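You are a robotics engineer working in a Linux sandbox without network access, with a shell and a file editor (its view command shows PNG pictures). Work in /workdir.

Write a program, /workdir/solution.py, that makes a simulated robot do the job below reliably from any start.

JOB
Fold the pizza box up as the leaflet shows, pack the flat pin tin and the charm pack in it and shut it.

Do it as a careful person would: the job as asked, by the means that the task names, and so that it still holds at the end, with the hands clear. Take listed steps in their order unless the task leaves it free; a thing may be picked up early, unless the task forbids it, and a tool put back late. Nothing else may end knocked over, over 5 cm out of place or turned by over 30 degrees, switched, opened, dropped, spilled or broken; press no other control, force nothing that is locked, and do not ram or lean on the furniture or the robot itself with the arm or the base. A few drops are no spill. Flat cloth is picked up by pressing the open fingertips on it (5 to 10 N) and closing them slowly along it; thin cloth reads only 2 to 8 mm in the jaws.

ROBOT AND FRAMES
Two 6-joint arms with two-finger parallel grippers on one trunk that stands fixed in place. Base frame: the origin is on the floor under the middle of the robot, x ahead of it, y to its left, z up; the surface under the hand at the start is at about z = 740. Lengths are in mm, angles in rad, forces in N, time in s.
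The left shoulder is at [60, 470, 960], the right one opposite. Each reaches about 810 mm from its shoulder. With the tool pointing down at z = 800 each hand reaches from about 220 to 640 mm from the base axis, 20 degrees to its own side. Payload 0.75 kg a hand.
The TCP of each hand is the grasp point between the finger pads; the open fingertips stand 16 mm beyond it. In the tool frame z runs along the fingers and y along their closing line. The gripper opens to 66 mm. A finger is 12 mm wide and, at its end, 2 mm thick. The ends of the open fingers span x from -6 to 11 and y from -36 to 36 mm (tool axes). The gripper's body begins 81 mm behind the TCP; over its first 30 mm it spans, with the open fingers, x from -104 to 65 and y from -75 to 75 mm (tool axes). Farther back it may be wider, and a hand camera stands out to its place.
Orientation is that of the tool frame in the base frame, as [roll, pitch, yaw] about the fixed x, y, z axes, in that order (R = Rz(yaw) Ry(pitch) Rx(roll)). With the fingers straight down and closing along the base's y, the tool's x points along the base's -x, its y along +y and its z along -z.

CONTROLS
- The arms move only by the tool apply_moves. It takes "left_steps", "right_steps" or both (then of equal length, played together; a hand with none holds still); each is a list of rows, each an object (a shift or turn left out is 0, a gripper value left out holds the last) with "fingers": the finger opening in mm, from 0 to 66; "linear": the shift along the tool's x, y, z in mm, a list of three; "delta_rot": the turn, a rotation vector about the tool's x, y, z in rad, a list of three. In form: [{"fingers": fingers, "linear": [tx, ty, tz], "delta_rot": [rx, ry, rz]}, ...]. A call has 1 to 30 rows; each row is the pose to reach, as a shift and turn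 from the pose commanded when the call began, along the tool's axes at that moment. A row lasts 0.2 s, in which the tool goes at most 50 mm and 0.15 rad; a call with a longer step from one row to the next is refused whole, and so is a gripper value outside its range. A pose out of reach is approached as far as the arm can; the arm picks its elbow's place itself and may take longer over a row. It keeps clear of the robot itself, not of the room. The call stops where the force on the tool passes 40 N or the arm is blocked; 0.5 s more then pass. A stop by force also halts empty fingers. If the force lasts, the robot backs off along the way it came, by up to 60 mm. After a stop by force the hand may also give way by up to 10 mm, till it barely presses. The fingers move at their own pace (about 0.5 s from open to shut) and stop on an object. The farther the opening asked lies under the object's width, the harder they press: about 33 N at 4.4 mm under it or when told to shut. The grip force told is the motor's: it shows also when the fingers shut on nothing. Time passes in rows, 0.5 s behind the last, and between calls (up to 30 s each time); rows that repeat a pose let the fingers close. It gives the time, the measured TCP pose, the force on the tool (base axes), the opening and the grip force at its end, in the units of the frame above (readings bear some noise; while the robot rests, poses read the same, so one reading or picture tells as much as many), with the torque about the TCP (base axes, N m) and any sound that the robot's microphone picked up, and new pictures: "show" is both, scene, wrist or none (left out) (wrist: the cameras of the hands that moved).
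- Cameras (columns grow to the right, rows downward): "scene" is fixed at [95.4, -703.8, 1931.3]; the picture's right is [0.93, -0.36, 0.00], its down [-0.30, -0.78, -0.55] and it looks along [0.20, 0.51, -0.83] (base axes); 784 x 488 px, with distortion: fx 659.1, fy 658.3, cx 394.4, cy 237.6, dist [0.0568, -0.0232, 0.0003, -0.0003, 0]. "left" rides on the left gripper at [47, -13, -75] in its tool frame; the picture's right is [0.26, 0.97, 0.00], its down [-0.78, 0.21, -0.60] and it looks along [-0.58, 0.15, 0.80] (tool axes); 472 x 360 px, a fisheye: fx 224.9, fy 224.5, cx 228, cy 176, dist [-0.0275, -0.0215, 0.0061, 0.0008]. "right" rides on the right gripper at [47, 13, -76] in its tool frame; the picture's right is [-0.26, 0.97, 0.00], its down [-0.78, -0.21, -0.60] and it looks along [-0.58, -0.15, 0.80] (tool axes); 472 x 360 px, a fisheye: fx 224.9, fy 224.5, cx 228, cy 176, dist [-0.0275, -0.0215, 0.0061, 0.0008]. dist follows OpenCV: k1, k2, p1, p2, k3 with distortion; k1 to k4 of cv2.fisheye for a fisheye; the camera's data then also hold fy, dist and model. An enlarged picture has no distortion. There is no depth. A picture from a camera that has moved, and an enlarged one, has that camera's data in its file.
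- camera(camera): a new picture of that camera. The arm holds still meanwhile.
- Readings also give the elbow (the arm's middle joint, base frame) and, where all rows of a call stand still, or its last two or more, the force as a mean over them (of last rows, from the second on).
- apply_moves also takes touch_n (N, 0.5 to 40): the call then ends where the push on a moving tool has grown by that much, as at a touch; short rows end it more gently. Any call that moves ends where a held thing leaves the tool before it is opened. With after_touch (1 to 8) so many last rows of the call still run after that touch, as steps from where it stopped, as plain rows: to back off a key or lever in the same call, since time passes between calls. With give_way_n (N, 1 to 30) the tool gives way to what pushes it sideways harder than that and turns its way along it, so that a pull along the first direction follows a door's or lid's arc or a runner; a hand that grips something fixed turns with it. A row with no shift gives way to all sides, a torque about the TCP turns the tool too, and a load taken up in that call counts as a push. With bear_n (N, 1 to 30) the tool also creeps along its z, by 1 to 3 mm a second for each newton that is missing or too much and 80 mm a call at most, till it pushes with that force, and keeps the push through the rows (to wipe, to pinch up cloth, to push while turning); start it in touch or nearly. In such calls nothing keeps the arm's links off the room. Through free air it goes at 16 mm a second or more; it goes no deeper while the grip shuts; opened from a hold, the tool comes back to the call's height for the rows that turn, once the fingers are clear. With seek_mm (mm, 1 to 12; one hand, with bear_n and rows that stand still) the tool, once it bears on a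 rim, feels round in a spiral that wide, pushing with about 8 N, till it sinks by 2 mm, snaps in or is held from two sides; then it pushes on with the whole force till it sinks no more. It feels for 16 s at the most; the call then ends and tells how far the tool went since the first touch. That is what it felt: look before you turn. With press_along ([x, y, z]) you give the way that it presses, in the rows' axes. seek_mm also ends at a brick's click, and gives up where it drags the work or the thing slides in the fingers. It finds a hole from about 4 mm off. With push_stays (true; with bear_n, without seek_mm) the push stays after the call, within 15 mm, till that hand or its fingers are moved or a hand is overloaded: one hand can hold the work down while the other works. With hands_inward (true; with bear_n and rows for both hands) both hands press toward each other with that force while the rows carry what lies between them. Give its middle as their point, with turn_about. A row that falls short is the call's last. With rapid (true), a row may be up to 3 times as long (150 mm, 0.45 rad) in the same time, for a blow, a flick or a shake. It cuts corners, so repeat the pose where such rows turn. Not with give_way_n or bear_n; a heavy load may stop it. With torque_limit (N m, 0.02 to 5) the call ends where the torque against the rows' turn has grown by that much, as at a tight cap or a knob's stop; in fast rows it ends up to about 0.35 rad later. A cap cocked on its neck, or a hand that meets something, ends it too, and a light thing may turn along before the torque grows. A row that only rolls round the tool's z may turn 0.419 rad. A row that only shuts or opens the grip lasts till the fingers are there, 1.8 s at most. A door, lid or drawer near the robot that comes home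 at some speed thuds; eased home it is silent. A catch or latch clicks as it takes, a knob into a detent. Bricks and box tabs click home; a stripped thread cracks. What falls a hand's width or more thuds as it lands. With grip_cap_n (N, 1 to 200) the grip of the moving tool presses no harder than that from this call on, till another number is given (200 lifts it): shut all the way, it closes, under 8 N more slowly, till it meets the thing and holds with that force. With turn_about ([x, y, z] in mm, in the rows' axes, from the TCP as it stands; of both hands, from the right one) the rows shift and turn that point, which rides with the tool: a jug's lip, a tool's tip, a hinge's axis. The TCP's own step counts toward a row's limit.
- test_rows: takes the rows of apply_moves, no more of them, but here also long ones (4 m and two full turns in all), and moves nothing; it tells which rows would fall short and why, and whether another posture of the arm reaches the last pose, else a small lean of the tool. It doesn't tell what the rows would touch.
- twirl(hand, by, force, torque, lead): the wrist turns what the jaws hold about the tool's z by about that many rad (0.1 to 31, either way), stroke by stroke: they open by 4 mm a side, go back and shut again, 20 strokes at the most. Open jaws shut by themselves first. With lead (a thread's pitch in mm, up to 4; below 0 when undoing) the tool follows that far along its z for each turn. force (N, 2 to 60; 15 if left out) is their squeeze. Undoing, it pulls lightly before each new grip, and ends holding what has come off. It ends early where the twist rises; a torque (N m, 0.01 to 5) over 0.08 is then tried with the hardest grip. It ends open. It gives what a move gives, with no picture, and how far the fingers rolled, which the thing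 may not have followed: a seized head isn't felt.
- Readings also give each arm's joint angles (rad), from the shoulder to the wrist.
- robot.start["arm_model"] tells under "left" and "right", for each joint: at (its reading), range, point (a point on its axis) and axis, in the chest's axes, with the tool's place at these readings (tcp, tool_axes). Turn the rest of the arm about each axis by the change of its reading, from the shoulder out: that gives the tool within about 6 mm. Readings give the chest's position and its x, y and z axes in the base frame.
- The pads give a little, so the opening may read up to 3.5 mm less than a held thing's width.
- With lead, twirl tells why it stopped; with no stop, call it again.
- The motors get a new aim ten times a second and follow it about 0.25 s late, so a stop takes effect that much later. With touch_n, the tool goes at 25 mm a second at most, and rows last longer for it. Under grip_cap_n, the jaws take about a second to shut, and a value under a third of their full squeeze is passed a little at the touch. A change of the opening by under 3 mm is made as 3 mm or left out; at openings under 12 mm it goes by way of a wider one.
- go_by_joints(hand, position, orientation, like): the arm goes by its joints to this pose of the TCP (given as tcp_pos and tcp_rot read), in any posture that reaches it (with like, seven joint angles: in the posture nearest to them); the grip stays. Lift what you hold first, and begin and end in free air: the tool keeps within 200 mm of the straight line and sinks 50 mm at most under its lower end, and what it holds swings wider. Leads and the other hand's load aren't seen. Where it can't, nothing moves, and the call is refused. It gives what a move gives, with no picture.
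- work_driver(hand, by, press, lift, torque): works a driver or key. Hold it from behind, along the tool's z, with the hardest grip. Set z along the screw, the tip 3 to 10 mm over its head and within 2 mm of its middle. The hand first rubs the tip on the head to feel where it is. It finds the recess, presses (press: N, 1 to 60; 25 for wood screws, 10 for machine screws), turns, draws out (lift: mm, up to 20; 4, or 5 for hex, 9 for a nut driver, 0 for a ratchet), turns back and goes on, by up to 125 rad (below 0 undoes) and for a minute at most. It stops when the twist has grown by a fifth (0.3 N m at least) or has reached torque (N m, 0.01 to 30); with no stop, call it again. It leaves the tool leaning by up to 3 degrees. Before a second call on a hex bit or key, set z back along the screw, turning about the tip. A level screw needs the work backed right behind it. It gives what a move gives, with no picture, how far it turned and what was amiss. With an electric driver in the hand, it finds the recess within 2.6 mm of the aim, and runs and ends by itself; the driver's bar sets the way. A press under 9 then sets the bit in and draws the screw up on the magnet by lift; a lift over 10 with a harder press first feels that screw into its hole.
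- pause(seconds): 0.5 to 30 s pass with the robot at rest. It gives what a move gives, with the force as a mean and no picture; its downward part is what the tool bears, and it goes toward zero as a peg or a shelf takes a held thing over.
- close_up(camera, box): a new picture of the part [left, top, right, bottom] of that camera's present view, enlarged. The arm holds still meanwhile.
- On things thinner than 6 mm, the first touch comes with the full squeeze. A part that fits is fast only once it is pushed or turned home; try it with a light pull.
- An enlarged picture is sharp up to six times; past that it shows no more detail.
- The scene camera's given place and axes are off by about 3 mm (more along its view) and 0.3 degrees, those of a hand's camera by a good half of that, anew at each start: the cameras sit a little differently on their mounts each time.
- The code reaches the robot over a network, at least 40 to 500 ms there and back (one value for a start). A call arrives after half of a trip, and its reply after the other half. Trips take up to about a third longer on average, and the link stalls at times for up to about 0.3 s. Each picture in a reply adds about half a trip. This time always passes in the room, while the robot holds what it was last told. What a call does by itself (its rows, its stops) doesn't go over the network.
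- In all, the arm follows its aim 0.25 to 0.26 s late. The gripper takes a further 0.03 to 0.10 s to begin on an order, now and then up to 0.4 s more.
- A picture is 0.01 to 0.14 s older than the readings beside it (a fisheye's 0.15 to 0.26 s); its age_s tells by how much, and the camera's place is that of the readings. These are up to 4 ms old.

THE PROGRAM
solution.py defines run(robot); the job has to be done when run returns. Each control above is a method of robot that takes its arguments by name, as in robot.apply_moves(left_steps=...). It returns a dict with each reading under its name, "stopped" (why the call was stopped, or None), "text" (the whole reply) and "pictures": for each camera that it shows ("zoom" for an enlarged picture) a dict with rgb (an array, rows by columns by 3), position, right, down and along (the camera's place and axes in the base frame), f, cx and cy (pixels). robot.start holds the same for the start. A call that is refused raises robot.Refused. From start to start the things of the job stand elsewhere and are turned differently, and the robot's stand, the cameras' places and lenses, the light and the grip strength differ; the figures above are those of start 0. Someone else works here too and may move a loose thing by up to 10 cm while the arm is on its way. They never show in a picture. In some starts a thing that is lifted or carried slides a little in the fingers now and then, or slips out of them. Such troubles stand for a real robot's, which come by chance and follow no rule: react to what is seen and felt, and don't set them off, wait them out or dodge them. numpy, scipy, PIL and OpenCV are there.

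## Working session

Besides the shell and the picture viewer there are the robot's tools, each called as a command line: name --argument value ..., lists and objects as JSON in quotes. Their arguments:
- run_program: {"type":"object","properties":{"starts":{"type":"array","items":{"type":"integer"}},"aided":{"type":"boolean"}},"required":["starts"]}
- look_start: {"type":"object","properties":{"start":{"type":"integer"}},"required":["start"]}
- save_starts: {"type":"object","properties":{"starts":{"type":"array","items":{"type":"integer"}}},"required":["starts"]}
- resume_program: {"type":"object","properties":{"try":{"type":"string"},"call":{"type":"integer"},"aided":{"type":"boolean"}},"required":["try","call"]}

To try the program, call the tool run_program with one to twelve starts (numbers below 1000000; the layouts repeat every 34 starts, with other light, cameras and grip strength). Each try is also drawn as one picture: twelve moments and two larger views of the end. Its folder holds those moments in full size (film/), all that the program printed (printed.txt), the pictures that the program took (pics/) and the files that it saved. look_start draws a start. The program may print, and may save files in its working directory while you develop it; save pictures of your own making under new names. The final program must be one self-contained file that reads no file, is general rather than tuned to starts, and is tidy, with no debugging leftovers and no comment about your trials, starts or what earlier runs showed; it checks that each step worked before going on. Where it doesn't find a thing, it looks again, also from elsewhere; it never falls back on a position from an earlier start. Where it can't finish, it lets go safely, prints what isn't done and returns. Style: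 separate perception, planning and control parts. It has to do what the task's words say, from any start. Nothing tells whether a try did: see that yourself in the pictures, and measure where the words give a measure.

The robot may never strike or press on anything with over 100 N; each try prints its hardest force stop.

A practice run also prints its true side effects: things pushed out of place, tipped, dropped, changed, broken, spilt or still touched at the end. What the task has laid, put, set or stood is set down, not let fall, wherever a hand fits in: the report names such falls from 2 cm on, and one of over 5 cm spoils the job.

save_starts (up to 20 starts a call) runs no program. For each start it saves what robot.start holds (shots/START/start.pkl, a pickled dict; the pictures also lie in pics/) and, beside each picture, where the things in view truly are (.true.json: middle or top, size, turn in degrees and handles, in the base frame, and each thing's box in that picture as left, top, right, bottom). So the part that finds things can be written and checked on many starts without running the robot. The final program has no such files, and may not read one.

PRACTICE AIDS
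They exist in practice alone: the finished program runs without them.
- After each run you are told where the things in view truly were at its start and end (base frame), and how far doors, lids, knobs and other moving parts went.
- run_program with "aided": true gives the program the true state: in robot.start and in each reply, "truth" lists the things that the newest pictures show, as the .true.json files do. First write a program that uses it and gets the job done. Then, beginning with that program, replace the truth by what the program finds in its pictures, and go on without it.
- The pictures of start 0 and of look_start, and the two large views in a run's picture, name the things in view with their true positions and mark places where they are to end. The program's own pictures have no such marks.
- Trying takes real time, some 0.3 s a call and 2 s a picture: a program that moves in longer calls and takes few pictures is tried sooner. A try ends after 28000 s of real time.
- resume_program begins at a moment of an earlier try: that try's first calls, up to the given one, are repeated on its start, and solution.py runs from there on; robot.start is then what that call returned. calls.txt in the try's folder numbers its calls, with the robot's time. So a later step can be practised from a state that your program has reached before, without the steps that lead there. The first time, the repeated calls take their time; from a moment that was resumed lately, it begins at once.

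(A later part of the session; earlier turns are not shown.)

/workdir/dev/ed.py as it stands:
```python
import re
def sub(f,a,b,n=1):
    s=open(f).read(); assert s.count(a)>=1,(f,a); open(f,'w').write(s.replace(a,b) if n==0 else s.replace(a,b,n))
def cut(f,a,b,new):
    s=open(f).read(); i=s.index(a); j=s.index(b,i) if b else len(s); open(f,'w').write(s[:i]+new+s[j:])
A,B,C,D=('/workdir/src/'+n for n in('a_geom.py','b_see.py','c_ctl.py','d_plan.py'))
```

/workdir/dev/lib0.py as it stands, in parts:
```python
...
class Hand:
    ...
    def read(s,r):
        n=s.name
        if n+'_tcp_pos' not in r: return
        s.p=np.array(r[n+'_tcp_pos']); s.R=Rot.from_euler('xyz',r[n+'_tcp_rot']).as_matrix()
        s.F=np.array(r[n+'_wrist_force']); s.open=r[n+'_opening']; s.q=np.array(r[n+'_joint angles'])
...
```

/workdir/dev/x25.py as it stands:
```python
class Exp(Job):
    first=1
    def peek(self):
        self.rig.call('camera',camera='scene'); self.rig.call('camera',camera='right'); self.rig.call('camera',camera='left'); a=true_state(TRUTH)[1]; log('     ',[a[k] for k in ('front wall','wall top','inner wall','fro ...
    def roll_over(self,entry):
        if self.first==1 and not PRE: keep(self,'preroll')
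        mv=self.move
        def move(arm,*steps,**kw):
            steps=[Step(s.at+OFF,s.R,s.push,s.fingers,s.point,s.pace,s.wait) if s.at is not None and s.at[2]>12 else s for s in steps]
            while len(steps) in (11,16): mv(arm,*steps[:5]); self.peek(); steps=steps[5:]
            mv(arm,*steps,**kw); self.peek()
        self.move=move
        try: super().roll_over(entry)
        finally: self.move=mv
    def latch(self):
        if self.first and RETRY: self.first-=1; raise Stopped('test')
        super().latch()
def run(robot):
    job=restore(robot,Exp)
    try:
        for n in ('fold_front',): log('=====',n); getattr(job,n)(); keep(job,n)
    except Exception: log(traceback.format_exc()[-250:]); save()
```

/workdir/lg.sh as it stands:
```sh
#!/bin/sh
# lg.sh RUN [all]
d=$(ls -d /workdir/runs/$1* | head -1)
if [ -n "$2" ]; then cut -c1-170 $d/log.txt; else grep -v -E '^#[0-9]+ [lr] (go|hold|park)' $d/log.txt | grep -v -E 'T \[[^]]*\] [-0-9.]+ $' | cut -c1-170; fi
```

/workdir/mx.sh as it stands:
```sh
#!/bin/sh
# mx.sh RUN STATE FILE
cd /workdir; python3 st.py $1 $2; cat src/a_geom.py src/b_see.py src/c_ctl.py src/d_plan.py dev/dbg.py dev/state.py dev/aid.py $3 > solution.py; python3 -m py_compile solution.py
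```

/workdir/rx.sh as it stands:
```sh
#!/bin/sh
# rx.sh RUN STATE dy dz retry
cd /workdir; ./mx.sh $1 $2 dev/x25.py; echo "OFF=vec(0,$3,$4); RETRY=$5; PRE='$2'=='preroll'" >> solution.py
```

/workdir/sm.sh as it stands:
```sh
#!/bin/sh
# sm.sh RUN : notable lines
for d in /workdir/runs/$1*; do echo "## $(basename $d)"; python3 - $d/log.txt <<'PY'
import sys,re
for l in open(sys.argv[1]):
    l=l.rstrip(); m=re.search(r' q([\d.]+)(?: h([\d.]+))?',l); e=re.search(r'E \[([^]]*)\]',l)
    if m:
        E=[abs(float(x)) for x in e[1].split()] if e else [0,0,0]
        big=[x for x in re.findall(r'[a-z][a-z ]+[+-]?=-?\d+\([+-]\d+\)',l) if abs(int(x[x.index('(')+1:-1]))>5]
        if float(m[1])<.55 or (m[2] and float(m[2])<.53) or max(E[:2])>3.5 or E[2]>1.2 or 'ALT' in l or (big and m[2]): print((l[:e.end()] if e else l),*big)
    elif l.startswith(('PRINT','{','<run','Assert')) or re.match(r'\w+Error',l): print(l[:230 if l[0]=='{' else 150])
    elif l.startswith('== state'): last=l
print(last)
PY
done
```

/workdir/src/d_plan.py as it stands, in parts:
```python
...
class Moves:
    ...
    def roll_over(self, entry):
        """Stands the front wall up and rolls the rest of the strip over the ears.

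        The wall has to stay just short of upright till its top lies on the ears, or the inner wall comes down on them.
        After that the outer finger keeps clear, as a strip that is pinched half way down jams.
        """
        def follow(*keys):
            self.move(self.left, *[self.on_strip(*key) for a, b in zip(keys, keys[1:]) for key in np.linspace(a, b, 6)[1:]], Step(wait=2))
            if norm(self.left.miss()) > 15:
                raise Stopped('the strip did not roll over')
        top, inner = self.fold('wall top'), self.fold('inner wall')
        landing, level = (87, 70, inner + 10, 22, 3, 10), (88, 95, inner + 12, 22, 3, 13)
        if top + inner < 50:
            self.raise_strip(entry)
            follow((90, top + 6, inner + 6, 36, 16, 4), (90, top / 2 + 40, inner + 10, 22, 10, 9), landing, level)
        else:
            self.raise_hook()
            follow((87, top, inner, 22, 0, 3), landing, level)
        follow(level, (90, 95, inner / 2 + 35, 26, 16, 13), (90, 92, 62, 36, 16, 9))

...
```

run_program --starts '[12,14,15,16]' --aided true

```text
start 12: the program ran to its end; ended at 519 s after 292 calls; force stops 1, the hardest at 46 N; side effects: none; picture: runs/109_start12/film.png
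truly, at the start (base frame, mm): pizza box middle [390.0, -40.0, 741.0], turned 180.0 degrees; flat pin tin middle [295.0, 274.0, 756.0], turned -19.0 degrees; pizza box inside top [390.0, -42.0, 743.0], turned 180.0 degrees; charm pack middle [319.0, 365.0, 756.0], turned -10.0 degrees; notions board middle [307.0, 320.0, 744.0], turned -15.0 degrees; pizza box right side middle [274.0, -40.0, 741.0], turned to 0.0 degrees (shut 90.0, open 0.0); pizza box back wall middle [390.0, -162.0, 741.0], turned to -0.0 degrees (shut 90.0, open 0.0); pizza box right back ear middle [274.0, -161.0, 741.0], turned to 0.0 degrees (shut 90.0, open 0.0); pizza box front wall middle [390.0, 81.0, 741.0], turned to -0.0 degrees (shut 90.0, open 0.0); pizza box inner wall middle [390.0, 136.0, 741.0], turned to 0.0 degrees (shut 90.0, open 0.0); pizza box left side middle [506.0, -40.0, 741.0], turned to 0.0 degrees (shut 90.0, open 0.0); pizza box right front ear middle [274.0, 82.0, 741.0], turned to -0.0 degrees (shut 90.0, open 0.0); pizza box wall top middle [390.0, 109.0, 741.0], turned to -0.0 degrees (shut 90.0, open 0.0); pizza box left back ear middle [506.0, -161.0, 741.0], turned to 0.0 degrees (shut 90.0, open 0.0); pizza box left front ear middle [506.0, 82.0, 741.0], turned to -0.0 degrees (shut 90.0, open 0.0); pizza box lid middle [390.0, -278.0, 741.0], turned to 0.0 degrees (shut 90.0, open 0.0)
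truly, at the end (base frame, mm): pizza box middle [398.0, -104.0, 741.0], turned -175.0 degrees; flat pin tin middle [295.0, 274.0, 756.0], turned -19.0 degrees; pizza box inside top [398.0, -106.0, 743.0], turned -175.0 degrees; charm pack middle [319.0, 365.0, 756.0], turned -10.0 degrees; pizza box back wall middle [408.0, -225.0, 742.0], turned to 0.5 degrees (shut 90.0, open 0.0); pizza box right back ear middle [338.0, -205.0, 769.0], turned to 84.8 degrees (shut 90.0, open 0.0); pizza box left back ear middle [474.0, -193.0, 770.0], turned to 85.7 degrees (shut 90.0, open 0.0); pizza box right side middle [304.0, -112.0, 766.0], turned to 82.7 degrees (shut 90.0, open 0.0); pizza box left side middle [493.0, -96.0, 766.0], turned to 80.8 degrees (shut 90.0, open 0.0); pizza box left front ear middle [456.0, -5.0, 770.0], turned to 88.1 degrees (shut 90.0, open 0.0); pizza box right front ear middle [325.0, -14.0, 770.0], turned to 85.2 degrees (shut 90.0, open 0.0); pizza box lid middle [417.0, -341.0, 742.0], turned to -0.6 degrees (shut 90.0, open 0.0); pizza box inner wall middle [389.0, 2.0, 800.0], turned to 65.7 degrees (shut 90.0, open 0.0); pizza box front wall middle [389.0, 7.0, 761.0], turned to 52.6 degrees (shut 90.0, open 0.0); pizza box wall top middle [388.0, 22.0, 784.0], turned to 30.5 degrees (shut 90.0, open 0.0); pizza box right lid wing middle [312.0, -352.0, 742.0], turned to 1.4 degrees (shut 90.0, open 0.0)
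truly, parts that move: pizza box right side turns from 90 (shut) to 0 (open) degrees: 0 at the start, -0.1 to 146 on the way, 82.7 at the end; pizza box back wall turns from 90 (shut) to 0 (open) degrees: -0 at the start, -1.1 to 9.3 on the way, 0.5 at the end; pizza box right back ear turns from 90 (shut) to 0 (open) degrees: 0 at the start, -21 to 161.6 on the way, 84.8 at the end; pizza box front wall turns from 90 (shut) to 0 (open) degrees: -0 at the start, -0 to 92.3 on the way, 52.6 at the end; pizza box inner wall turns from 90 (shut) to 0 (open) degrees: 0 at the start, 0 to 120.5 on the way, 65.7 at the end; pizza box left side turns from 90 (shut) to 0 (open) degrees: 0 at the start, 0 to 143.5 on the way, 80.8 at the end; pizza box right front ear turns from 90 (shut) to 0 (open) degrees: -0 at the start, -20.7 to 161.2 on the way, 85.2 at the end; pizza box wall top turns from 90 (shut) to 0 (open) degrees: -0 at the start, -0.1 to 59.6 on the way, 30.5 at the end
Trying again to fold the front wall and latch it: a pose was out of reach
Trying again to get the left hand clear: a pose was out of reach
Trying again to get the left hand clear: a pose was out of reach
Trying again to fold the front wall and latch it: a pose was out of reach
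Trying again to get the left hand clear: a pose was out of reach
Trying again to get the left hand clear: a pose was out of reach
                              ^^^^^^^^^^^^^^
AssertionError: troubles

start 14: the program ran to its end; ended at 714 s after 372 calls; force stops 0; side effects: none; picture: runs/109_start14/film.png
truly, at the start (base frame, mm): pizza box middle [440.0, -140.0, 741.0], turned 180.0 degrees; flat pin tin middle [510.0, 189.0, 756.0], turned -29.0 degrees; pizza box inside top [440.0, -142.0, 743.0], turned 180.0 degrees; charm pack middle [550.0, 274.0, 756.0], turned -20.0 degrees; pizza box right side middle [324.0, -140.0, 741.0], turned to 0.0 degrees (shut 90.0, open 0.0); pizza box right back ear middle [324.0, -261.0, 741.0], turned to 0.0 degrees (shut 90.0, open 0.0); notions board middle [530.0, 231.0, 744.0], turned -25.0 degrees; pizza box inner wall middle [440.0, 36.0, 741.0], turned to 0.0 degrees (shut 90.0, open 0.0); pizza box back wall middle [440.0, -262.0, 741.0], turned to -0.0 degrees (shut 90.0, open 0.0); pizza box wall top middle [440.0, 9.0, 741.0], turned to -0.0 degrees (shut 90.0, open 0.0); pizza box right front ear middle [324.0, -18.0, 741.0], turned to -0.0 degrees (shut 90.0, open 0.0); pizza box front wall middle [440.0, -19.0, 741.0], turned to -0.0 degrees (shut 90.0, open 0.0); pizza box right lid wing middle [334.0, -381.0, 741.0], turned to 0.0 degrees (shut 90.0, open 0.0); pizza box left side middle [556.0, -140.0, 741.0], turned to 0.0 degrees (shut 90.0, open 0.0); pizza box lid middle [440.0, -378.0, 741.0], turned to 0.0 degrees (shut 90.0, open 0.0); pizza box left back ear middle [556.0, -261.0, 741.0], turned to 0.0 degrees (shut 90.0, open 0.0)
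truly, at the end (base frame, mm): pizza box wall top middle [404.0, 56.0, 791.0], turned to 88.7 degrees (shut 90.0, open 0.0); pizza box front wall middle [404.0, 59.0, 766.0], turned to 89.4 degrees (shut 90.0, open 0.0); notions board middle [530.0, 231.0, 744.0], turned -25.0 degrees; pizza box inner wall middle [404.0, 52.0, 767.0], turned to 90.5 degrees (shut 90.0, open 0.0); pizza box lid middle [408.0, -45.0, 789.0], turned to 93.2 degrees (shut 90.0, open 0.0); pizza box right side middle [316.0, -41.0, 766.0], turned to 89.3 degrees (shut 90.0, open 0.0); pizza box right lid wing middle [320.0, -45.0, 770.0], turned to 88.0 degrees (shut 90.0, open 0.0); pizza box left side middle [499.0, -35.0, 766.0], turned to 89.3 degrees (shut 90.0, open 0.0); pizza box back wall middle [411.0, -135.0, 766.0], turned to 87.6 degrees (shut 90.0, open 0.0); pizza box leaflet middle [750.0, -189.0, 873.0], turned -87.0 degrees
truly, parts that move: pizza box right side turns from 90 (shut) to 0 (open) degrees: 0 at the start, -0.2 to 144.7 on the way, 89.3 at the end; pizza box right back ear turns from 90 (shut) to 0 (open) degrees: 0 at the start, -16.8 to 161.4 on the way, 89.4 at the end; pizza box inner wall turns from 90 (shut) to 0 (open) degrees: 0 at the start, 0 to 108.6 on the way, 90.5 at the end; pizza box back wall turns from 90 (shut) to 0 (open) degrees: -0 at the start, -0.1 to 90.5 on the way, 87.6 at the end; pizza box wall top turns from 90 (shut) to 0 (open) degrees: -0 at the start, -0 to 97.6 on the way, 88.7 at the end; pizza box right front ear turns from 90 (shut) to 0 (open) degrees: -0 at the start, -16.6 to 161.8 on the way, 89.6 at the end; pizza box front wall turns from 90 (shut) to 0 (open) degrees: -0 at the start, -0 to 90.5 on the way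, 89.4 at the end; pizza box right lid wing turns from 90 (shut) to 0 (open) degrees: 0 at the start, 0 to 164.2 on the way, 88 at the end

start 15: the program ran to its end; ended at 389 s after 242 calls; force stops 0; side effects: swap box is still touched; picture: runs/109_start15/film.png
truly, at the start (base frame, mm): pizza box middle [390.0, -90.0, 741.0], turned 180.0 degrees; flat pin tin middle [503.0, 258.0, 756.0], turned 107.0 degrees; pizza box inside top [390.0, -92.0, 743.0], turned 180.0 degrees; charm pack middle [415.0, 224.0, 756.0], turned 116.0 degrees; pizza box right side middle [274.0, -90.0, 741.0], turned to 0.0 degrees (shut 90.0, open 0.0); pizza box right front ear middle [274.0, 32.0, 741.0], turned to -0.0 degrees (shut 90.0, open 0.0); pizza box right back ear middle [274.0, -211.0, 741.0], turned to 0.0 degrees (shut 90.0, open 0.0); pizza box front wall middle [390.0, 31.0, 741.0], turned to -0.0 degrees (shut 90.0, open 0.0); pizza box wall top middle [390.0, 59.0, 741.0], turned to -0.0 degrees (shut 90.0, open 0.0); pizza box back wall middle [390.0, -212.0, 741.0], turned to -0.0 degrees (shut 90.0, open 0.0); pizza box inner wall middle [390.0, 86.0, 741.0], turned to 0.0 degrees (shut 90.0, open 0.0); pizza box left side middle [506.0, -90.0, 741.0], turned to 0.0 degrees (shut 90.0, open 0.0); pizza box left front ear middle [506.0, 32.0, 741.0], turned to -0.0 degrees (shut 90.0, open 0.0); pizza box right lid wing middle [284.0, -331.0, 741.0], turned to 0.0 degrees (shut 90.0, open 0.0); pizza box left back ear middle [506.0, -211.0, 741.0], turned to 0.0 degrees (shut 90.0, open 0.0); pizza box lid middle [390.0, -328.0, 741.0], turned to 0.0 degrees (shut 90.0, open 0.0)
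truly, at the end (base frame, mm): pizza box middle [397.0, -99.0, 741.0], turned -180.0 degrees; flat pin tin middle [503.0, 258.0, 756.0], turned 107.0 degrees; pizza box inside top [397.0, -101.0, 743.0], turned -180.0 degrees; charm pack middle [415.0, 224.0, 756.0], turned 116.0 degrees; pizza box back wall middle [398.0, -221.0, 742.0], turned to 1.3 degrees (shut 90.0, open 0.0); pizza box right back ear middle [330.0, -196.0, 770.0], turned to 84.2 degrees (shut 90.0, open 0.0); pizza box left back ear middle [465.0, -194.0, 770.0], turned to 85.8 degrees (shut 90.0, open 0.0); pizza box right front ear middle [331.0, -4.0, 770.0], turned to 85.1 degrees (shut 90.0, open 0.0); pizza box right side middle [302.0, -100.0, 766.0], turned to 81.6 degrees (shut 90.0, open 0.0); pizza box left side middle [492.0, -99.0, 766.0], turned to 81.8 degrees (shut 90.0, open 0.0); pizza box inner wall middle [397.0, 18.0, 808.0], turned to 39.8 degrees (shut 90.0, open 0.0); pizza box wall top middle [397.0, 28.0, 783.0], turned to 26.1 degrees (shut 90.0, open 0.0); pizza box front wall middle [397.0, 13.0, 761.0], turned to 51.6 degrees (shut 90.0, open 0.0); pizza box lid middle [398.0, -337.0, 742.0], turned to -1.6 degrees (shut 90.0, open 0.0); pizza box left front ear middle [463.0, -5.0, 770.0], turned to 87.8 degrees (shut 90.0, open 0.0); pizza box right lid wing middle [292.0, -340.0, 743.0], turned to 1.4 degrees (shut 90.0, open 0.0)
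truly, parts that move: pizza box right side turns from 90 (shut) to 0 (open) degrees: 0 at the start, 0 to 145.4 on the way, 81.6 at the end; pizza box right front ear turns from 90 (shut) to 0 (open) degrees: -0 at the start, -18.2 to 162.1 on the way, 85.1 at the end; pizza box right back ear turns from 90 (shut) to 0 (open) degrees: 0 at the start, -18.4 to 159.6 on the way, 84.2 at the end; pizza box front wall turns from 90 (shut) to 0 (open) degrees: -0 at the start, -0 to 92.1 on the way, 51.6 at the end; pizza box wall top turns from 90 (shut) to 0 (open) degrees: -0 at the start, -0.1 to 49.5 on the way, 26.1 at the end; pizza box back wall turns from 90 (shut) to 0 (open) degrees: -0 at the start, -0 to 9.5 on the way, 1.3 at the end; pizza box inner wall turns from 90 (shut) to 0 (open) degrees: 0 at the start, 0 to 72.3 on the way, 39.8 at the end; pizza box left side turns from 90 (shut) to 0 (open) degrees: 0 at the start, 0 to 143.9 on the way, 81.8 at the end
Trying again to crease the side walls: a call was refused: row 1 steps farther than a row can; nothing moved
Trying again to fold the front wall and latch it: the strip did not roll over
w
    assert BAD[0]<6,'lost'
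           ^^^^^^^^
AssertionError: lost

start 16: the program ran to its end; ended at 779 s after 395 calls; force stops 0; side effects: none; picture: runs/109_start16/film.png
truly, at the start (base frame, mm): pizza box middle [440.0, -90.0, 741.0], turned -180.0 degrees; flat pin tin middle [412.0, 294.0, 756.0], turned 153.0 degrees; pizza box inside top [440.0, -92.0, 743.0], turned -180.0 degrees; charm pack middle [375.0, 208.0, 756.0], turned 162.0 degrees; notions board middle [394.0, 251.0, 744.0], turned 157.0 degrees; pizza box inner wall middle [440.0, 86.0, 741.0], turned to 0.0 degrees (shut 90.0, open 0.0); pizza box wall top middle [440.0, 59.0, 741.0], turned to -0.0 degrees (shut 90.0, open 0.0); pizza box right front ear middle [324.0, 32.0, 741.0], turned to -0.0 degrees (shut 90.0, open 0.0); pizza box front wall middle [440.0, 31.0, 741.0], turned to -0.0 degrees (shut 90.0, open 0.0); pizza box right side middle [324.0, -90.0, 741.0], turned to 0.0 degrees (shut 90.0, open 0.0); pizza box right back ear middle [324.0, -211.0, 741.0], turned to 0.0 degrees (shut 90.0, open 0.0); pizza box back wall middle [440.0, -212.0, 741.0], turned to -0.0 degrees (shut 90.0, open 0.0); pizza box left front ear middle [556.0, 32.0, 741.0], turned to -0.0 degrees (shut 90.0, open 0.0); pizza box right lid wing middle [334.0, -331.0, 741.0], turned to 0.0 degrees (shut 90.0, open 0.0); pizza box left side middle [556.0, -90.0, 741.0], turned to 0.0 degrees (shut 90.0, open 0.0); pizza box lid middle [440.0, -328.0, 741.0], turned to 0.0 degrees (shut 90.0, open 0.0)
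truly, at the end (base frame, mm): notions board middle [394.0, 250.0, 744.0], turned 157.0 degrees; pizza box wall top middle [408.0, 53.0, 791.0], turned to 90.5 degrees (shut 90.0, open 0.0); pizza box front wall middle [408.0, 57.0, 766.0], turned to 89.4 degrees (shut 90.0, open 0.0); pizza box inner wall middle [408.0, 49.0, 766.0], turned to 88.6 degrees (shut 90.0, open 0.0); pizza box lid middle [407.0, -47.0, 789.0], turned to 93.5 degrees (shut 90.0, open 0.0); pizza box right side middle [315.0, -39.0, 766.0], turned to 89.4 degrees (shut 90.0, open 0.0); pizza box right lid wing middle [320.0, -43.0, 770.0], turned to 88.5 degrees (shut 90.0, open 0.0); pizza box left side middle [499.0, -41.0, 766.0], turned to 89.4 degrees (shut 90.0, open 0.0); pizza box back wall middle [406.0, -138.0, 766.0], turned to 87.5 degrees (shut 90.0, open 0.0); pizza box leaflet middle [745.0, -244.0, 873.0], turned -77.0 degrees
truly, parts that move: pizza box inner wall turns from 90 (shut) to 0 (open) degrees: 0 at the start, 0 to 109.5 on the way, 88.6 at the end; pizza box wall top turns from 90 (shut) to 0 (open) degrees: -0 at the start, -0.1 to 97.5 on the way, 90.5 at the end; pizza box right front ear turns from 90 (shut) to 0 (open) degrees: -0 at the start, -27.6 to 162.7 on the way, 90.7 at the end; pizza box front wall turns from 90 (shut) to 0 (open) degrees: -0 at the start, -0 to 90.8 on the way, 89.4 at the end; pizza box right side turns from 90 (shut) to 0 (open) degrees: 0 at the start, 0 to 148.6 on the way, 89.4 at the end; pizza box right back ear turns from 90 (shut) to 0 (open) degrees: 0 at the start, -27.8 to 161.7 on the way, 89.4 at the end; pizza box back wall turns from 90 (shut) to 0 (open) degrees: -0 at the start, -2.7 to 90.5 on the way,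 87.5 at the end; pizza box left front ear turns from 90 (shut) to 0 (open) degrees: -0 at the start, -11.2 to 163.2 on the way, 89.6 at the end
Trying again to fold the front wall and latch it: the strip did not roll over
```

```bash
cd /workdir && ./sm.sh 109
```

```text
## 109_start12
  #58 S14 crease_far r n167 q0.66 h0.50 T [ 401. -100.] 1.2 E [1.8 0.8 0.1]
  #61 S15 crease_far r n280 q0.61 h0.31 T [ 401. -100.] 1.3 E [ 2.6  2.2 -0.1]
  #64 S16 crease_far r n304 q0.60 h0.33 T [ 401. -100.] 1.2 E [ 1.3 -0.3 -0.6]
  #202 S45 latch l n371 q0.75 h0.86 ALT T [ 399. -103.] 2.6 E [ 1.   0.7 -0.5] front wall=52(-7) wall top=31(+24) inner wall=68(-53)
  #205 S46 latch l n396 q0.76 h0.87 ALT T [ 399. -103.] 2.6 E [-0.2  0.6 -0.3] front wall=52(-6) wall top=31(+10) inner wall=68(-31)
  #217 S49 sweep l n337 q0.66 h0.91 T [ 399. -101.] 3.4 E [-0.9 -0.7 -0.2] wall top=33(+14) inner wall=68(-20)
  #225 S51 sweep l n353 q0.71 h0.93 T [ 399. -101.] 3.7 E [ 0.2 -1.3 -0.1] wall top=33(+15) inner wall=68(-17)
PRINT Trying again to fold the front wall and latch it: a pose was out of reach
PRINT Trying again to get the left hand clear: a pose was out of reach
PRINT Trying again to get the left hand clear: a pose was out of reach
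  #249 S53 take_stock l n405 q0.78 h0.86 ALT T [ 398. -105.] 4.0 E [-0.   0.7 -0.3] front wall=53(-8) wall top=31(+11) inner wall=70(-31)
  #251 S54 take_stock r n563 q0.77 h0.75 ALT T [ 398. -105.] 4.0 E [ 0.8 -0.1 -0.1]
PRINT Trying again to fold the front wall and latch it: a pose was out of reach
PRINT Trying again to get the left hand clear: a pose was out of reach
PRINT Trying again to get the left hand clear: a pose was out of reach
PRINT Trying again to get the right hand clear: stopped in row 2 (right hand): the force on the tool passed its limit at 46 N (the readings are from a
<run_path>.Stopped: a pose was out of reach
<run_path>.Stopped: stopped in row 2 (right hand): the force on the tool passed its limit at 46 N (the readings are from after the stop); the commande
AssertionError: troubles
== state fold_ears at call 150 clock 259.9
## 109_start14
  #63 S14 sweep r n249 q0.68 h0.67 ALT T [ 401. -111.] -2.6 E [ 0.7  2.  -0.4]
  #66 S15 sweep r n321 q0.68 h0.36 ALT T [ 401. -111.] -2.4 E [ 0.4 -0.1 -0.4] side+=22(-6)
  #69 S16 sweep r n326 q0.74 h0.63 ALT T [ 401. -111.] -2.6 E [ 0.6 -0.8 -0.4]
  #221 S48 latch l n414 q0.73 h0.88 T [ 407. -104.] 4.8 E [-1.4 -1.2 -0.9] front ear-=90(-7)
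  #228 S50 press_wall l n320 q0.66 h1.00 T [ 407. -104.] 4.8 E [-1.9  1.7 -0.4] front ear-=90(-6) front ear+=90(-6)
  #245 S54 lift_edge r n153 q0.48 T [406. -48.] 0.1 E [-1.8  3.2 -0.2]
  #253 S55 lift r n452 q0.69 h0.67 ALT T [406. -48.] 0.3 E [-1.1  1.6 -0.2]
  #256 S56 lift r n476 q0.67 h0.59 ALT T [406. -48.] 0.3 E [-1.4  0.5 -0.4]
  #303 S65 raise_lid r n341 q0.60 T [406. -43.] 0.3 E [-1.4  5.5 -1.1]
{'side-': 90, 'side+': 89, 'front ear-': 90, 'front ear+': 90, 'back ear-': 86, 'back ear+': 87, 'front wall': 89, 'wall top': 90, 'inner wall': 90, 'back wall': 90, 'lid': 91, 'wing-': 90, 'wing+': 95, 'flap': 87}
== state finish at call 372 clock 714.2
## 109_start15
  #10 S1 calibrate l n364 q0.82 T [390. -91.] -0.0 E [-0.7  3.6  0.1]
PRINT Trying again to crease the side walls: a call was refused: row 1 steps farther than a row can; nothing moved
  #83 S17 take_stock l n344 q0.82 ALT T [ 393. -105.] -2.7 E [-1.1  0.5  0.1]
  #98 S21 crease_near l n226 q0.73 h0.80 T [ 393. -103.] -2.6 E [ 0.6 -0.9  0.3] side+=82(-11)
  #113 S24 sweep r n246 q0.62 h0.91 T [ 400. -103.] -0.3 E [-0.2  0.7 -0.1] side+=81(-7)
  #171 S37 lift l n273 q0.76 h0.42 T [ 398. -103.] -0.9 E [-0.3  0.2  0. ]
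PRINT Trying again to fold the front wall and latch it: the strip did not roll over
  #224 S49 take_stock l n363 q0.72 h0.74 ALT T [ 396. -101.] 0.2 E [-0.   1.  -0.1] front wall=52(-7) wall top=26(+27) inner wall=40(-25)
  #226 S50 take_stock r n517 q0.83 h0.78 T [ 396. -101.] 0.2 E [0.1 1.8 0.1] front wall=52(-7) wall top=26(+28) inner wall=40(-24)
  #238 S53 sweep l n331 q0.73 h0.73 T [ 397. -100.] 0.3 E [-0.9 -1.1 -0. ] wall top=26(+27) inner wall=40(-24)
AssertionError: lost
== state fold_ears at call 154 clock 258.7
## 109_start16
  #49 S11 crease_far r n135 q0.92 h1.00 ALT T [ 410. -104.] -1.5 E [ 0.7 -0.4  0.1] side+=9(+76)
  #52 S12 crease_far r n284 q0.68 h0.21 T [ 410. -104.] -1.4 E [2.  1.8 0. ]
  #109 S24 turn_ear r n339 q0.75 h0.75 T [ 403. -108.] -3.9 E [-0.1  0.7 -0.3] wing-=10(-10)
  #118 S26 turn_ear r n337 q0.69 h0.71 T [ 403. -109.] -4.1 E [-0.1  0.7 -0.1] wing-=10(-10)
  #158 S35 lift l n270 q0.77 h0.50 T [ 401. -108.] -5.2 E [ 0.1  0.1 -0.2] wing-=10(-9)
  #161 S36 lift l n409 q0.75 h0.73 T [ 401. -108.] -5.2 E [-0.9 -0.3 -0.1] wing-=10(-9)
PRINT Trying again to fold the front wall and latch it: the strip did not roll over
  #203 S45 take_stock l n412 q0.65 h0.65 ALT T [ 404. -110.] -0.6 E [-2.1  2.4 -0.1] front wall=51(-6) wall top=51(-7) inner wall=18(+20) wing-=9(-9)
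  #205 S46 take_stock r n562 q0.75 h0.70 T [ 404. -110.] -0.6 E [1.  2.8 0.3] front wall=51(-6) wall top=51(-10) inner wall=18(+16) wing-=9(-9)
  #217 S49 sweep l n371 q0.60 h0.95 T [ 403. -109.] -0.0 E [-0.2  0.6  0.4] front wall=40(+6) wall top=51(-8) inner wall=18(+15)
  #225 S51 sweep l n355 q0.68 h0.88 T [ 402. -108.] 0.8 E [-0.6  1.   0.4] wall top=51(-12) inner wall=18(+12)
  #238 S53 latch l n408 q0.68 h0.84 T [ 399. -109.] 0.9 E [ 1.1  1.3 -0.1] front ear-=90(-6) wing-=9(-9)
  #245 S55 press_wall l n334 q0.70 h1.00 T [ 399. -110.] 0.9 E [-0.4  0.7  0.1] front ear-=90(-6) wing-=9(-9)
  #270 S60 lift r n419 q0.58 h0.38 ALT T [406. -46.] 0.2 E [0.2 0.1 0.1] lid=21(+7) wing-=9(-9)
  #273 S61 lift r n476 q0.69 h0.67 ALT T [406. -46.] 0.2 E [0.4 0.6 0.3] wing-=9(-9)
  #320 S70 raise_lid r n328 q0.61 T [406. -43.] -0.5 E [-2.1  4.4  0.4]
  #363 S79 lower_lid l n208 q0.57 h0.39 T [407. -41.] -0.5 E [-1.1 -0.5 -0.3]
  #366 S80 lower_lid l n232 q0.58 h0.49 T [407. -41.] -0.5 E [-2.4 -0.2  0.4]
{'side-': 90, 'side+': 90, 'front ear-': 90, 'front ear+': 90, 'back ear-': 85, 'back ear+': 86, 'front wall': 90, 'wall top': 90, 'inner wall': 90, 'back wall': 88, 'lid': 93, 'wing-': 92, 'wing+': 96, 'flap': 87}
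== state finish at call 395 clock 778.5
```

```bash
cd /workdir && for s in 12 14 15 16; do echo "## $s"; ./lg.sh 109_start$s all | sed -E 's/T \[[^]]*\] //' | awk '/===== fold_front/{p=1} /===== fold_lid/{p=0} p' | grep -E "S[0-9]+ (sweep|lift|raise)|raise_|follow|latch \[|PRINT|!#" | cut -c1-150 | head -24; done
```

```text
## 12
  #153 S35 lift r n192 q0.85 1.0 E [ 0.5  1.  -0.4] 
  #167 S38 lift l n274 q0.81 h0.62 0.6 E [ 0.4 -0.5 -0.2] side-=84(-0) front wall=8(+0)
  #175 S40 sweep l n208 q0.76 0.2 E [-0.5 -0.3  0.1] 
  #180 S41 sweep l n343 q0.71 h0.88 0.9 E [-0.5 -1.8  0.4] side+=81(+1)
  #183 S42 sweep l n219 q0.65 0.9 E [-0.8  2.8 -0.2] 
  #188 S43 sweep l n341 q0.73 h0.87 1.3 E [-0.6 -1.7  0.1] 
  #191 S44 raise_strip l n244 q0.68 1.3 E [-0.2 -2.7  0.2] 
#193 l raise_strip [-10.  93.  93.] err [ 4.  -0.7  1.4] F [-9. 11.  4.] o 22.6
#194 l follow [-10.  70.  47.] err [ 4.5 -2.5  8.1] F [-5.  7. 15.] o 37.8
#195 l follow [-10.  72.  19.] err [ 0.8 -2.1  1.2] F [ 2. -5.  7.] o 41.0
#197 l latch [-10.  98.  17.] err [-1.7  0.6 -5.1] F [  8. -17.  -6.] o 8.2
#199 l latch [-10. 131.  77.] err [ 2.4 -2.9  2.1] F [-0.  1. -7.] o 65.9
  #212 S48 sweep l n218 q0.79 2.7 E [ 0.1 -1.4 -0.5] front wall=52(-6) wall top=31(+13) inner wall=68(-27)
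  #217 S49 sweep l n337 q0.66 h0.91 3.4 E [-0.9 -0.7 -0.2] front wall=43(+0) wall top=33(+14) inner wall=68(-20)
  #220 S50 sweep l n217 q0.80 3.4 E [-0.9  0.2 -0.4] wall top=33(+14) inner wall=68(-20)
  #225 S51 sweep l n353 q0.71 h0.93 3.7 E [ 0.2 -1.3 -0.1] wall top=33(+15) inner wall=68(-17)
  #228 S52 raise_hook l n198 q0.72 3.7 E [ 0.6 -2.5 -0.1] wall top=33(+11) inner wall=68(-13)
#229 l raise_hook [-10. 100.  38.] err [ 0.9 -1.   1. ] F [1. 1. 3.] o 42.1
  !#230 stopped in row 18 (left hand): the held thing left the tool; the comma | stopped in row 18 (left hand): the held thing left the tool; the comm
  !#231 stopped in row 8 (left hand): the held thing left the tool; the comman | stopped in row 8 (left hand): the held thing left the tool; the comma
#232 l follow [-10.  81.  31.] err [ 0.5 -1.3  2.5] F [-4. 10.  5.] o 21.8
#233 l follow [-10.  73.  19.] err [ 1.2 -1.1  1. ] F [-6. 12.  6.] o 40.2
#236 l latch [-10.  98.  17.] err [-2.8  0.5 -4.6] F [  8. -17.  -4.] o 8.2
#238 l latch [-10. 131.  77.] err [ 2.4 -1.7  1.4] F [ 1.  1. -6.] o 65.9
## 14
  #164 S36 lift r n191 q0.84 2.7 E [-0.2  2.4 -0.1] 
  #178 S39 lift l n275 q0.80 h0.59 2.7 E [-0.7  0.6 -0.3] side-=81(+1) front wall=8(+1)
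  #186 S41 sweep l n309 q0.65 2.5 E [-0.9  1.1 -0.2] 
  #191 S42 sweep l n348 q0.79 h0.81 2.4 E [-0.9  0.6 -0.1] 
  #194 S43 sweep l n355 q0.64 2.4 E [-1.5  0.4 -0.3] 
  #199 S44 sweep l n340 q0.79 h0.78 2.4 E [-0.8  0.6 -0. ] 
  #202 S45 sweep l n204 q0.80 2.4 E [-0.4  0.3 -0.3] 
  #207 S46 sweep l n340 q0.74 h0.80 3.1 E [-1.7  0.6 -0. ] side+=87(-0)
  #210 S47 raise_strip l n214 q0.76 3.2 E [-1.5 -0.7  0. ] 
#212 l raise_strip [-10.  92.  93.] err [ 2.  -0.5  0.5] F [-8. 12.  4.] o 24.1
#213 l follow [-10.  70.  47.] err [ 0.8  0.6 -1.7] F [-3.  8.  9.] o 37.4
#214 l follow [-10.  72.  19.] err [-1.  -3.9  3.2] F [-1.  0.  8.] o 41.6
#216 l latch [-10.  98.  17.] err [-1.2 -0.8 -0.8] F [  8. -19.  -5.] o 8.4
#218 l latch [-10. 131.  77.] err [ 1.  -1.1  4.2] F [ 3. -4. -7.] o 66.1
  !#225  | heard: click, click
## 15
  #157 S34 lift r n192 q0.82 -0.0 E [-0.5  1.4 -0.1] 
  #171 S37 lift l n273 q0.76 h0.42 -0.9 E [-0.3  0.2  0. ] side-=82(+1) front wall=8(+1)
  #174 S38 lift l n411 q0.79 h0.67 -0.9 E [-0.6  0.9 -0. ] 
  #182 S40 sweep l n339 q0.65 -1.2 E [-0.9  0.5  0.2] 
  #187 S41 sweep l n338 q0.80 h0.80 -1.2 E [-0.5  0.9  0.4] 
  #190 S42 sweep l n349 q0.64 -1.2 E [-0.6  1.1  0.3] 
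  #195 S43 sweep l n316 q0.82 h0.88 -1.3 E [-0.7  1.   0.4] 
  #198 S44 sweep l n197 q0.78 -1.3 E [-0.3  0.7  0.1] 
  #203 S45 sweep l n345 q0.72 h0.90 -0.4 E [-0.5  0.8  0.2] side+=82(+0)
  #206 S46 sweep l n208 q0.79 -0.5 E [-0.5  0.   0.1] 
  #211 S47 sweep l n342 q0.76 h0.87 0.1 E [-0.3  0.7  0.4] 
  #214 S48 raise_strip l n244 q0.67 0.2 E [-0.  -0.6  0.3] 
#216 l raise_strip [-10.  93.  93.] err [ 3.5 -1.6  3. ] F [-8. 11.  4.] o 22.9
#217 l follow [-10.  70.  47.] err [ 3.  -2.4 10.1] F [-9. 14. 17.] o 37.5
#218 l follow [-10.  72.  19.] err [  6.1 -11.1  31.3] F [-2.  0. 25.] o 41.5
PRINT Trying again to fold the front wall and latch it: the strip did not roll over
  #233 S52 sweep l n403 q0.64 0.3 E [-1. -0.  0.] front wall=52(-5) wall top=26(+28) inner wall=40(-24)
  #238 S53 sweep l n331 q0.73 h0.73 0.3 E [-0.9 -1.1 -0. ] front wall=52(-5) wall top=26(+27) inner wall=40(-24)
  #241 S54 sweep l n355 q0.68 0.3 E [-0.6 -0.3 -0. ] front wall=52(-5) wall top=26(+27) inner wall=40(-23)
    return self.world.follow_box(arm.name, arm.q, self.picture(arm), **doubts)
  File "solution.py", line 1744, in follow
## 16
  #144 S32 lift r n190 q0.86 -3.9 E [-0.7  2.  -0.2] wing-=10(-9)
  #158 S35 lift l n270 q0.77 h0.50 -5.2 E [ 0.1  0.1 -0.2] side-=85(-1) front wall=8(-0) wing-=10(-9)
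  #161 S36 lift l n409 q0.75 h0.73 -5.2 E [-0.9 -0.3 -0.1] wing-=10(-9)
  #177 S40 sweep l n237 q0.67 -0.7 E [ 0.2  2.1 -0.1] 
  #182 S41 sweep l n369 q0.70 h0.89 -0.1 E [-0.   0.1  0.4] side+=80(+1)
  #185 S42 sweep l n226 q0.75 -0.1 E [-0.3  0.3 -0. ] 
  #190 S43 sweep l n391 q0.67 h0.90 0.3 E [ 0.1 -0.   0.5] 
  #193 S44 raise_strip l n316 q0.65 0.4 E [-1.8 -2.7 -0.2] 
#195 l raise_strip [-10.  93.  93.] err [ 2.1  0.2 -1. ] F [-6.  7.  4.] o 22.6
#196 l follow [-10.  70.  47.] err [ 2.  -1.2  3.9] F [-4.  8. 12.] o 37.2
#197 l follow [-10.  72.  19.] err [ 3.  -8.8 22.7] F [-2. -1. 20.] o 42.9
PRINT Trying again to fold the front wall and latch it: the strip did not roll over
  #212 S48 sweep l n237 q0.76 -0.8 E [-0.7  0.4  0.1] wall top=51(-9) inner wall=18(+15)
  #217 S49 sweep l n371 q0.60 h0.95 -0.0 E [-0.2  0.6  0.4] front wall=40(+6) wall top=51(-8) inner wall=18(+15)
  #220 S50 sweep l n228 q0.67 0.0 E [-0.8  0.9  0.1] front wall=40(+6) wall top=51(-8) inner wall=18(+15)
  #225 S51 sweep l n355 q0.68 h0.88 0.8 E [-0.6  1.   0.4] wall top=51(-12) inner wall=18(+12)
  #228 S52 raise_hook l n210 q0.72 0.8 E [0.3 0.2 0.1] wall top=51(-12) inner wall=18(+12)
#229 l raise_hook [-10. 100.  38.] err [-2.2 -2.1  0.5] F [-0.  0.  2.] o 42.1
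#230 l follow [-10.  75.  37.] err [-0.7 -0.2  1.1] F [-5. 10.  8.] o 29.6
#231 l follow [-10.  72.  19.] err [-1.5 -4.1  2.8] F [-5. 12.  7.] o 42.1
#233 l latch [-10.  98.  17.] err [-1.3  0.4 -2. ] F [  7. -18.  -5.] o 8.3
  !#234  | heard: click, click
#235 l latch [-10. 131.  77.] err [ 1.7 -0.9  2.2] F [ 0. -0. -5.] o 66.0
```

```bash
cd /workdir && for d in runs/109* runs/095_start{18,28,4}; do echo "## $d"; ./lg.sh $(basename $d) all | sed -E 's/T \[[^]]*\] //' | awk '/===== fold_sides/{p=1} /===== fold_ears/{p=0} p' | grep -E "insist|sweep \[ ?-?5|sweep r.* h.*side" | sed -E 's/ n[0-9]+ q.*\] side/ side/' | cut -c1-110; done
```

```text
## runs/109_start12
#74 r sweep [ 55. -30.  23.] err [2.2 0.5 1.1] F [16.  6. 12.] o 65.9
#75 r insist [ 55. -30.  23.] err [1.1 0.3 0.3] F [12.  4. 10.] o 65.9
  #79 S19 sweep r side+=80(+2)
#103 r sweep [-55. -30.  23.] err [1.1 2.8 4.2] F [-14.  -6.  17.] o 65.9
#104 r insist [-55. -30.  23.] err [2.5 3.1 2.6] F [-14.  -6.  16.] o 65.9
#105 r insist [-55. -30.  23.] err [3.2 2.8 1.6] F [-12.  -4.  16.] o 65.9
  #109 S25 sweep r side-=83(+2) front ear-=-8(-0) back ear-=-8(-0)
## runs/109_start14
#59 r sweep [ 55. -30.  23.] err [-15.3  -0.3 -17. ] F [2. 2. 1.] o 65.8
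  #63 S14 sweep r side+=22(-5)
  #66 S15 sweep r side+=22(-6)
  #69 S16 sweep r side+=22(-5)
#74 r sweep [ 55. -30.  23.] err [2.1 0.9 4.8] F [13.  4. 14.] o 66.1
#75 r insist [ 55. -30.  23.] err [1.  1.2 3.4] F [15.  4. 15.] o 66.1
#76 r insist [ 55. -30.  23.] err [0.4 1.2 2.3] F [12.  3. 16.] o 66.1
#77 r insist [ 55. -30.  23.] err [-0.4  1.   1.4] F [15.  5. 18.] o 66.1
#78 r insist [ 55. -30.  23.] err [-0.9  1.1  0.7] F [14.  2. 19.] o 66.1
  #82 S18 sweep r side+=87(+1) front ear+=-14(+3) back ear+=-14(+1)
#115 r sweep [-55. -30.  23.] err [ 0.7 -2.3  2.4] F [-17. -11.  18.] o 66.1
#116 r insist [-55. -30.  23.] err [ 2.  -2.3  1.1] F [-16.  -8.  17.] o 66.1
  #120 S26 sweep r side-=80(-0) front ear-=-6(-2) back ear-=-6(-2)
## runs/109_start15
#59 r sweep [ 55. -30.  23.] err [2.1 1.3 1.9] F [15.  4. 14.] o 66.0
#60 r insist [ 55. -30.  23.] err [1.7 1.3 1.4] F [ 9.  1. 13.] o 66.0
#61 r insist [ 55. -30.  23.] err [0.9 1.3 0.4] F [16.  5. 14.] o 66.0
  #65 S14 sweep r side+=82(+2) front ear+=-3(-3) back ear+=-4(-1)
#108 r sweep [-55. -30.  23.] err [-0.5  0.4  2.9] F [-19. -12.  18.] o 66.0
#109 r insist [-55. -30.  23.] err [1.1 0.2 1.4] F [-18.  -8.  17.] o 66.0
  #113 S24 sweep r side-=81(+1) side+=81(-7) front ear-=-7(-1) back ear-=-7(-1)
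## runs/109_start16
#65 r sweep [ 55. -30.  23.] err [1.5 0.5 0.4] F [15.  6. 11.] o 66.0
#66 r insist [ 55. -30.  23.] err [ 0.8  0.8 -0.6] F [ 8.  2. 10.] o 66.0
  #70 S16 sweep r side+=79(+2) front ear+=-0(-5)
#94 r sweep [-55. -30.  23.] err [-2.5  0.5  2.7] F [-20. -12.  21.] o 66.0
#95 r insist [-55. -30.  23.] err [-1.3  0.4  0.8] F [-18.  -9.  20.] o 66.0
#96 r insist [-55. -30.  23.] err [-0.7  0.4 -0.1] F [-16.  -6.  17.] o 66.0
  #100 S22 sweep r side-=85(+0) front ear-=-12(+4) back ear-=-12(+4)
## runs/095_start18
#65 r sweep [ 55. -30.  23.] err [1.5 1.6 2.9] F [14.  5. 11.] o 66.0
#66 r insist [ 55. -30.  23.] err [0.6 1.8 1.9] F [ 8.  2. 12.] o 66.0
#67 r insist [ 55. -30.  23.] err [-0.1  1.7  1. ] F [15.  6. 14.] o 66.0
#68 r insist [ 55. -30.  23.] err [-0.8  1.4  0.5] F [12.  3. 15.] o 66.0
  #72 S16 sweep r side+=83(+2) front ear+=-6(-1) back ear+=-6(-0)
#96 r sweep [-55. -30.  23.] err [ 0.7 -0.4  2.7] F [-20. -12.  19.] o 66.0
#97 r insist [-55. -30.  23.] err [ 2.  -0.2  1.7] F [-14.  -6.  17.] o 66.0
  #101 S22 sweep r side-=80(-0) front ear-=-6(-2) back ear-=-6(-2)
## runs/095_start28
#67 r sweep [ 55. -30.  23.] err [-12.9  -0.4 -14. ] F [3. 2. 3.] o 65.9
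  #71 S16 sweep r side+=22(-4)
  #74 S17 sweep r side+=22(-5)
#82 r sweep [ 55. -30.  23.] err [3.5 1.8 4.2] F [13.  4.  9.] o 65.9
#83 r insist [ 55. -30.  23.] err [2.3 1.9 3.2] F [ 8.  0. 14.] o 65.9
#84 r insist [ 55. -30.  23.] err [1.7 1.8 2.1] F [ 8. -0. 15.] o 65.9
#85 r insist [ 55. -30.  23.] err [0.6 1.8 1. ] F [15.  3. 15.] o 65.9
#86 r insist [ 55. -30.  23.] err [-0.2  1.4 -0. ] F [17.  5. 18.] o 65.9
  #90 S20 sweep r side+=88(-0) front ear+=-14(+6) back ear+=-14(+3)
#122 r sweep [-55. -30.  23.] err [0.6 1.3 4.6] F [-20. -11.  18.] o 65.9
#123 r insist [-55. -30.  23.] err [2.1 1.3 2.3] F [-16.  -7.  17.] o 65.9
#124 r insist [-55. -30.  23.] err [3.1 1.2 1.4] F [-14.  -4.  17.] o 65.9
  #128 S28 sweep r side-=86(-0) front ear-=-12(+4) back ear-=-12(+4)
## runs/095_start4
#67 r sweep [ 55. -30.  23.] err [ 2.8 -0.2  4.7] F [ 9.  2. 11.] o 65.9
#68 r insist [ 55. -30.  23.] err [ 1.3 -0.5  3. ] F [ 7.  1. 13.] o 65.9
#69 r insist [ 55. -30.  23.] err [ 0.8 -0.3  2. ] F [15.  4. 16.] o 65.9
#70 r insist [ 55. -30.  23.] err [-0.1 -0.4  1.1] F [12.  2. 16.] o 65.9
#71 r insist [ 55. -30.  23.] err [-0.6 -0.4  0.1] F [15.  4. 17.] o 65.9
  #75 S16 sweep r side+=86(+1) front ear+=-12(+1) back ear+=-12(+1)
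#99 r sweep [-55. -30.  23.] err [0.  0.4 2.6] F [-20. -10.  18.] o 65.9
#100 r insist [-55. -30.  23.] err [1.2 0.4 1.5] F [-15.  -5.  17.] o 65.9
  #104 S22 sweep r side-=81(+0) front ear-=-7(-1) back ear-=-7(-1)
```

```bash
cd /workdir && python3 - <<'EOF'
exec(open('dev/ed.py').read())
sub(D,"""        landing, level = (87, 70, inner + 10, 22, 3, 10), (88, 95, inner + 12, 22, 3, 13)""","""        landing, level = (83, 62, inner + 10, 20, 3, 9), (86, 95, inner + 12, 20, 3, 13)""")
sub(D,"(90, top / 2 + 40, inner + 10, 22, 10, 9)","(90, top / 2 + 40, inner + 10, 20, 10, 9)")
sub('dev/x25.py',"            while len(steps) in (11,16): mv(arm,*steps[:5]); self.peek(); steps=steps[5:]\n","""            for n in {16:(5,3,2,2),11:(5,)}.get(len(steps),()): mv(arm,*steps[:n]); self.peek(); steps=steps[n:]
""")
EOF
./rx.sh 109_start15 fold_ears 0 0 0
```

```text
109_start15 call 154
```

resume_program --try "109_start15" --call 154 --aided true

```text
start 15: the program ran to its end; ended at 539 s after 250 calls; force stops 0; side effects: none; picture: runs/110_start15/film.png
truly, at the start (base frame, mm): pizza box middle [390.0, -90.0, 741.0], turned 180.0 degrees; flat pin tin middle [503.0, 258.0, 756.0], turned 107.0 degrees; pizza box inside top [390.0, -92.0, 743.0], turned 180.0 degrees; charm pack middle [415.0, 224.0, 756.0], turned 116.0 degrees; pizza box right side middle [274.0, -90.0, 741.0], turned to 0.0 degrees (shut 90.0, open 0.0); pizza box right front ear middle [274.0, 32.0, 741.0], turned to -0.0 degrees (shut 90.0, open 0.0); pizza box right back ear middle [274.0, -211.0, 741.0], turned to 0.0 degrees (shut 90.0, open 0.0); pizza box front wall middle [390.0, 31.0, 741.0], turned to -0.0 degrees (shut 90.0, open 0.0); pizza box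 wall top middle [390.0, 59.0, 741.0], turned to -0.0 degrees (shut 90.0, open 0.0); pizza box back wall middle [390.0, -212.0, 741.0], turned to -0.0 degrees (shut 90.0, open 0.0); pizza box inner wall middle [390.0, 86.0, 741.0], turned to 0.0 degrees (shut 90.0, open 0.0); pizza box left side middle [506.0, -90.0, 741.0], turned to 0.0 degrees (shut 90.0, open 0.0); pizza box left front ear middle [506.0, 32.0, 741.0], turned to -0.0 degrees (shut 90.0, open 0.0); pizza box right lid wing middle [284.0, -331.0, 741.0], turned to 0.0 degrees (shut 90.0, open 0.0); pizza box left back ear middle [506.0, -211.0, 741.0], turned to 0.0 degrees (shut 90.0, open 0.0); pizza box lid middle [390.0, -328.0, 741.0], turned to 0.0 degrees (shut 90.0, open 0.0)
truly, at the end (base frame, mm): pizza box middle [394.0, -100.0, 741.0], turned -177.0 degrees; flat pin tin middle [503.0, 258.0, 756.0], turned 107.0 degrees; pizza box inside top [394.0, -102.0, 743.0], turned -177.0 degrees; charm pack middle [415.0, 224.0, 756.0], turned 116.0 degrees; pizza box wall top middle [389.0, -7.0, 790.0], turned to 90.6 degrees (shut 90.0, open 0.0); pizza box inner wall middle [389.0, -10.0, 766.0], turned to 88.6 degrees (shut 90.0, open 0.0); pizza box front wall middle [389.0, -3.0, 766.0], turned to 89.4 degrees (shut 90.0, open 0.0); pizza box right front ear middle [327.0, -10.0, 766.0], turned to 89.6 degrees (shut 90.0, open 0.0); pizza box left side middle [486.0, -95.0, 766.0], turned to 89.3 degrees (shut 90.0, open 0.0); pizza box lid middle [408.0, -337.0, 742.0], turned to -1.6 degrees (shut 90.0, open 0.0); pizza box right side middle [303.0, -105.0, 766.0], turned to 89.3 degrees (shut 90.0, open 0.0); pizza box right lid wing middle [302.0, -346.0, 742.0], turned to 1.3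 degrees (shut 90.0, open 0.0); pizza box lid flap middle [414.0, -448.0, 742.0], turned to 0.2 degrees (shut 90.0, open 0.0); pizza box left lid wing middle [514.0, -334.0, 742.0], turned to 1.1 degrees (shut 90.0, open 0.0); pizza box back wall middle [401.0, -221.0, 742.0], turned to 1.3 degrees (shut 90.0, open 0.0); pizza box left back ear middle [464.0, -191.0, 766.0], turned to 85.4 degrees (shut 90.0, open 0.0)
truly, parts that move: pizza box right side turns from 90 (shut) to 0 (open) degrees: 0 at the start, 0 to 145.2 on the way, 89.3 at the end; pizza box right front ear turns from 90 (shut) to 0 (open) degrees: -0 at the start, -18 to 159.6 on the way, 89.6 at the end; pizza box right back ear turns from 90 (shut) to 0 (open) degrees: 0 at the start, -18.1 to 161.8 on the way, 84.9 at the end; pizza box front wall turns from 90 (shut) to 0 (open) degrees: -0 at the start, -0 to 96.7 on the way, 89.4 at the end; pizza box wall top turns from 90 (shut) to 0 (open) degrees: -0 at the start, -0.1 to 97.7 on the way, 90.6 at the end; pizza box back wall turns from 90 (shut) to 0 (open) degrees: -0 at the start, -0 to 9.5 on the way, 1.3 at the end; pizza box inner wall turns from 90 (shut) to 0 (open) degrees: 0 at the start, 0 to 109.4 on the way, 88.6 at the end; pizza box left side turns from 90 (shut) to 0 (open) degrees: 0 at the start, 0 to 143.9 on the way, 89.3 at the end
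Trying again to fold the front wall and latch it: the strip did not roll over
Trying again to fold the front wall and latch it: the strip did not roll over
```

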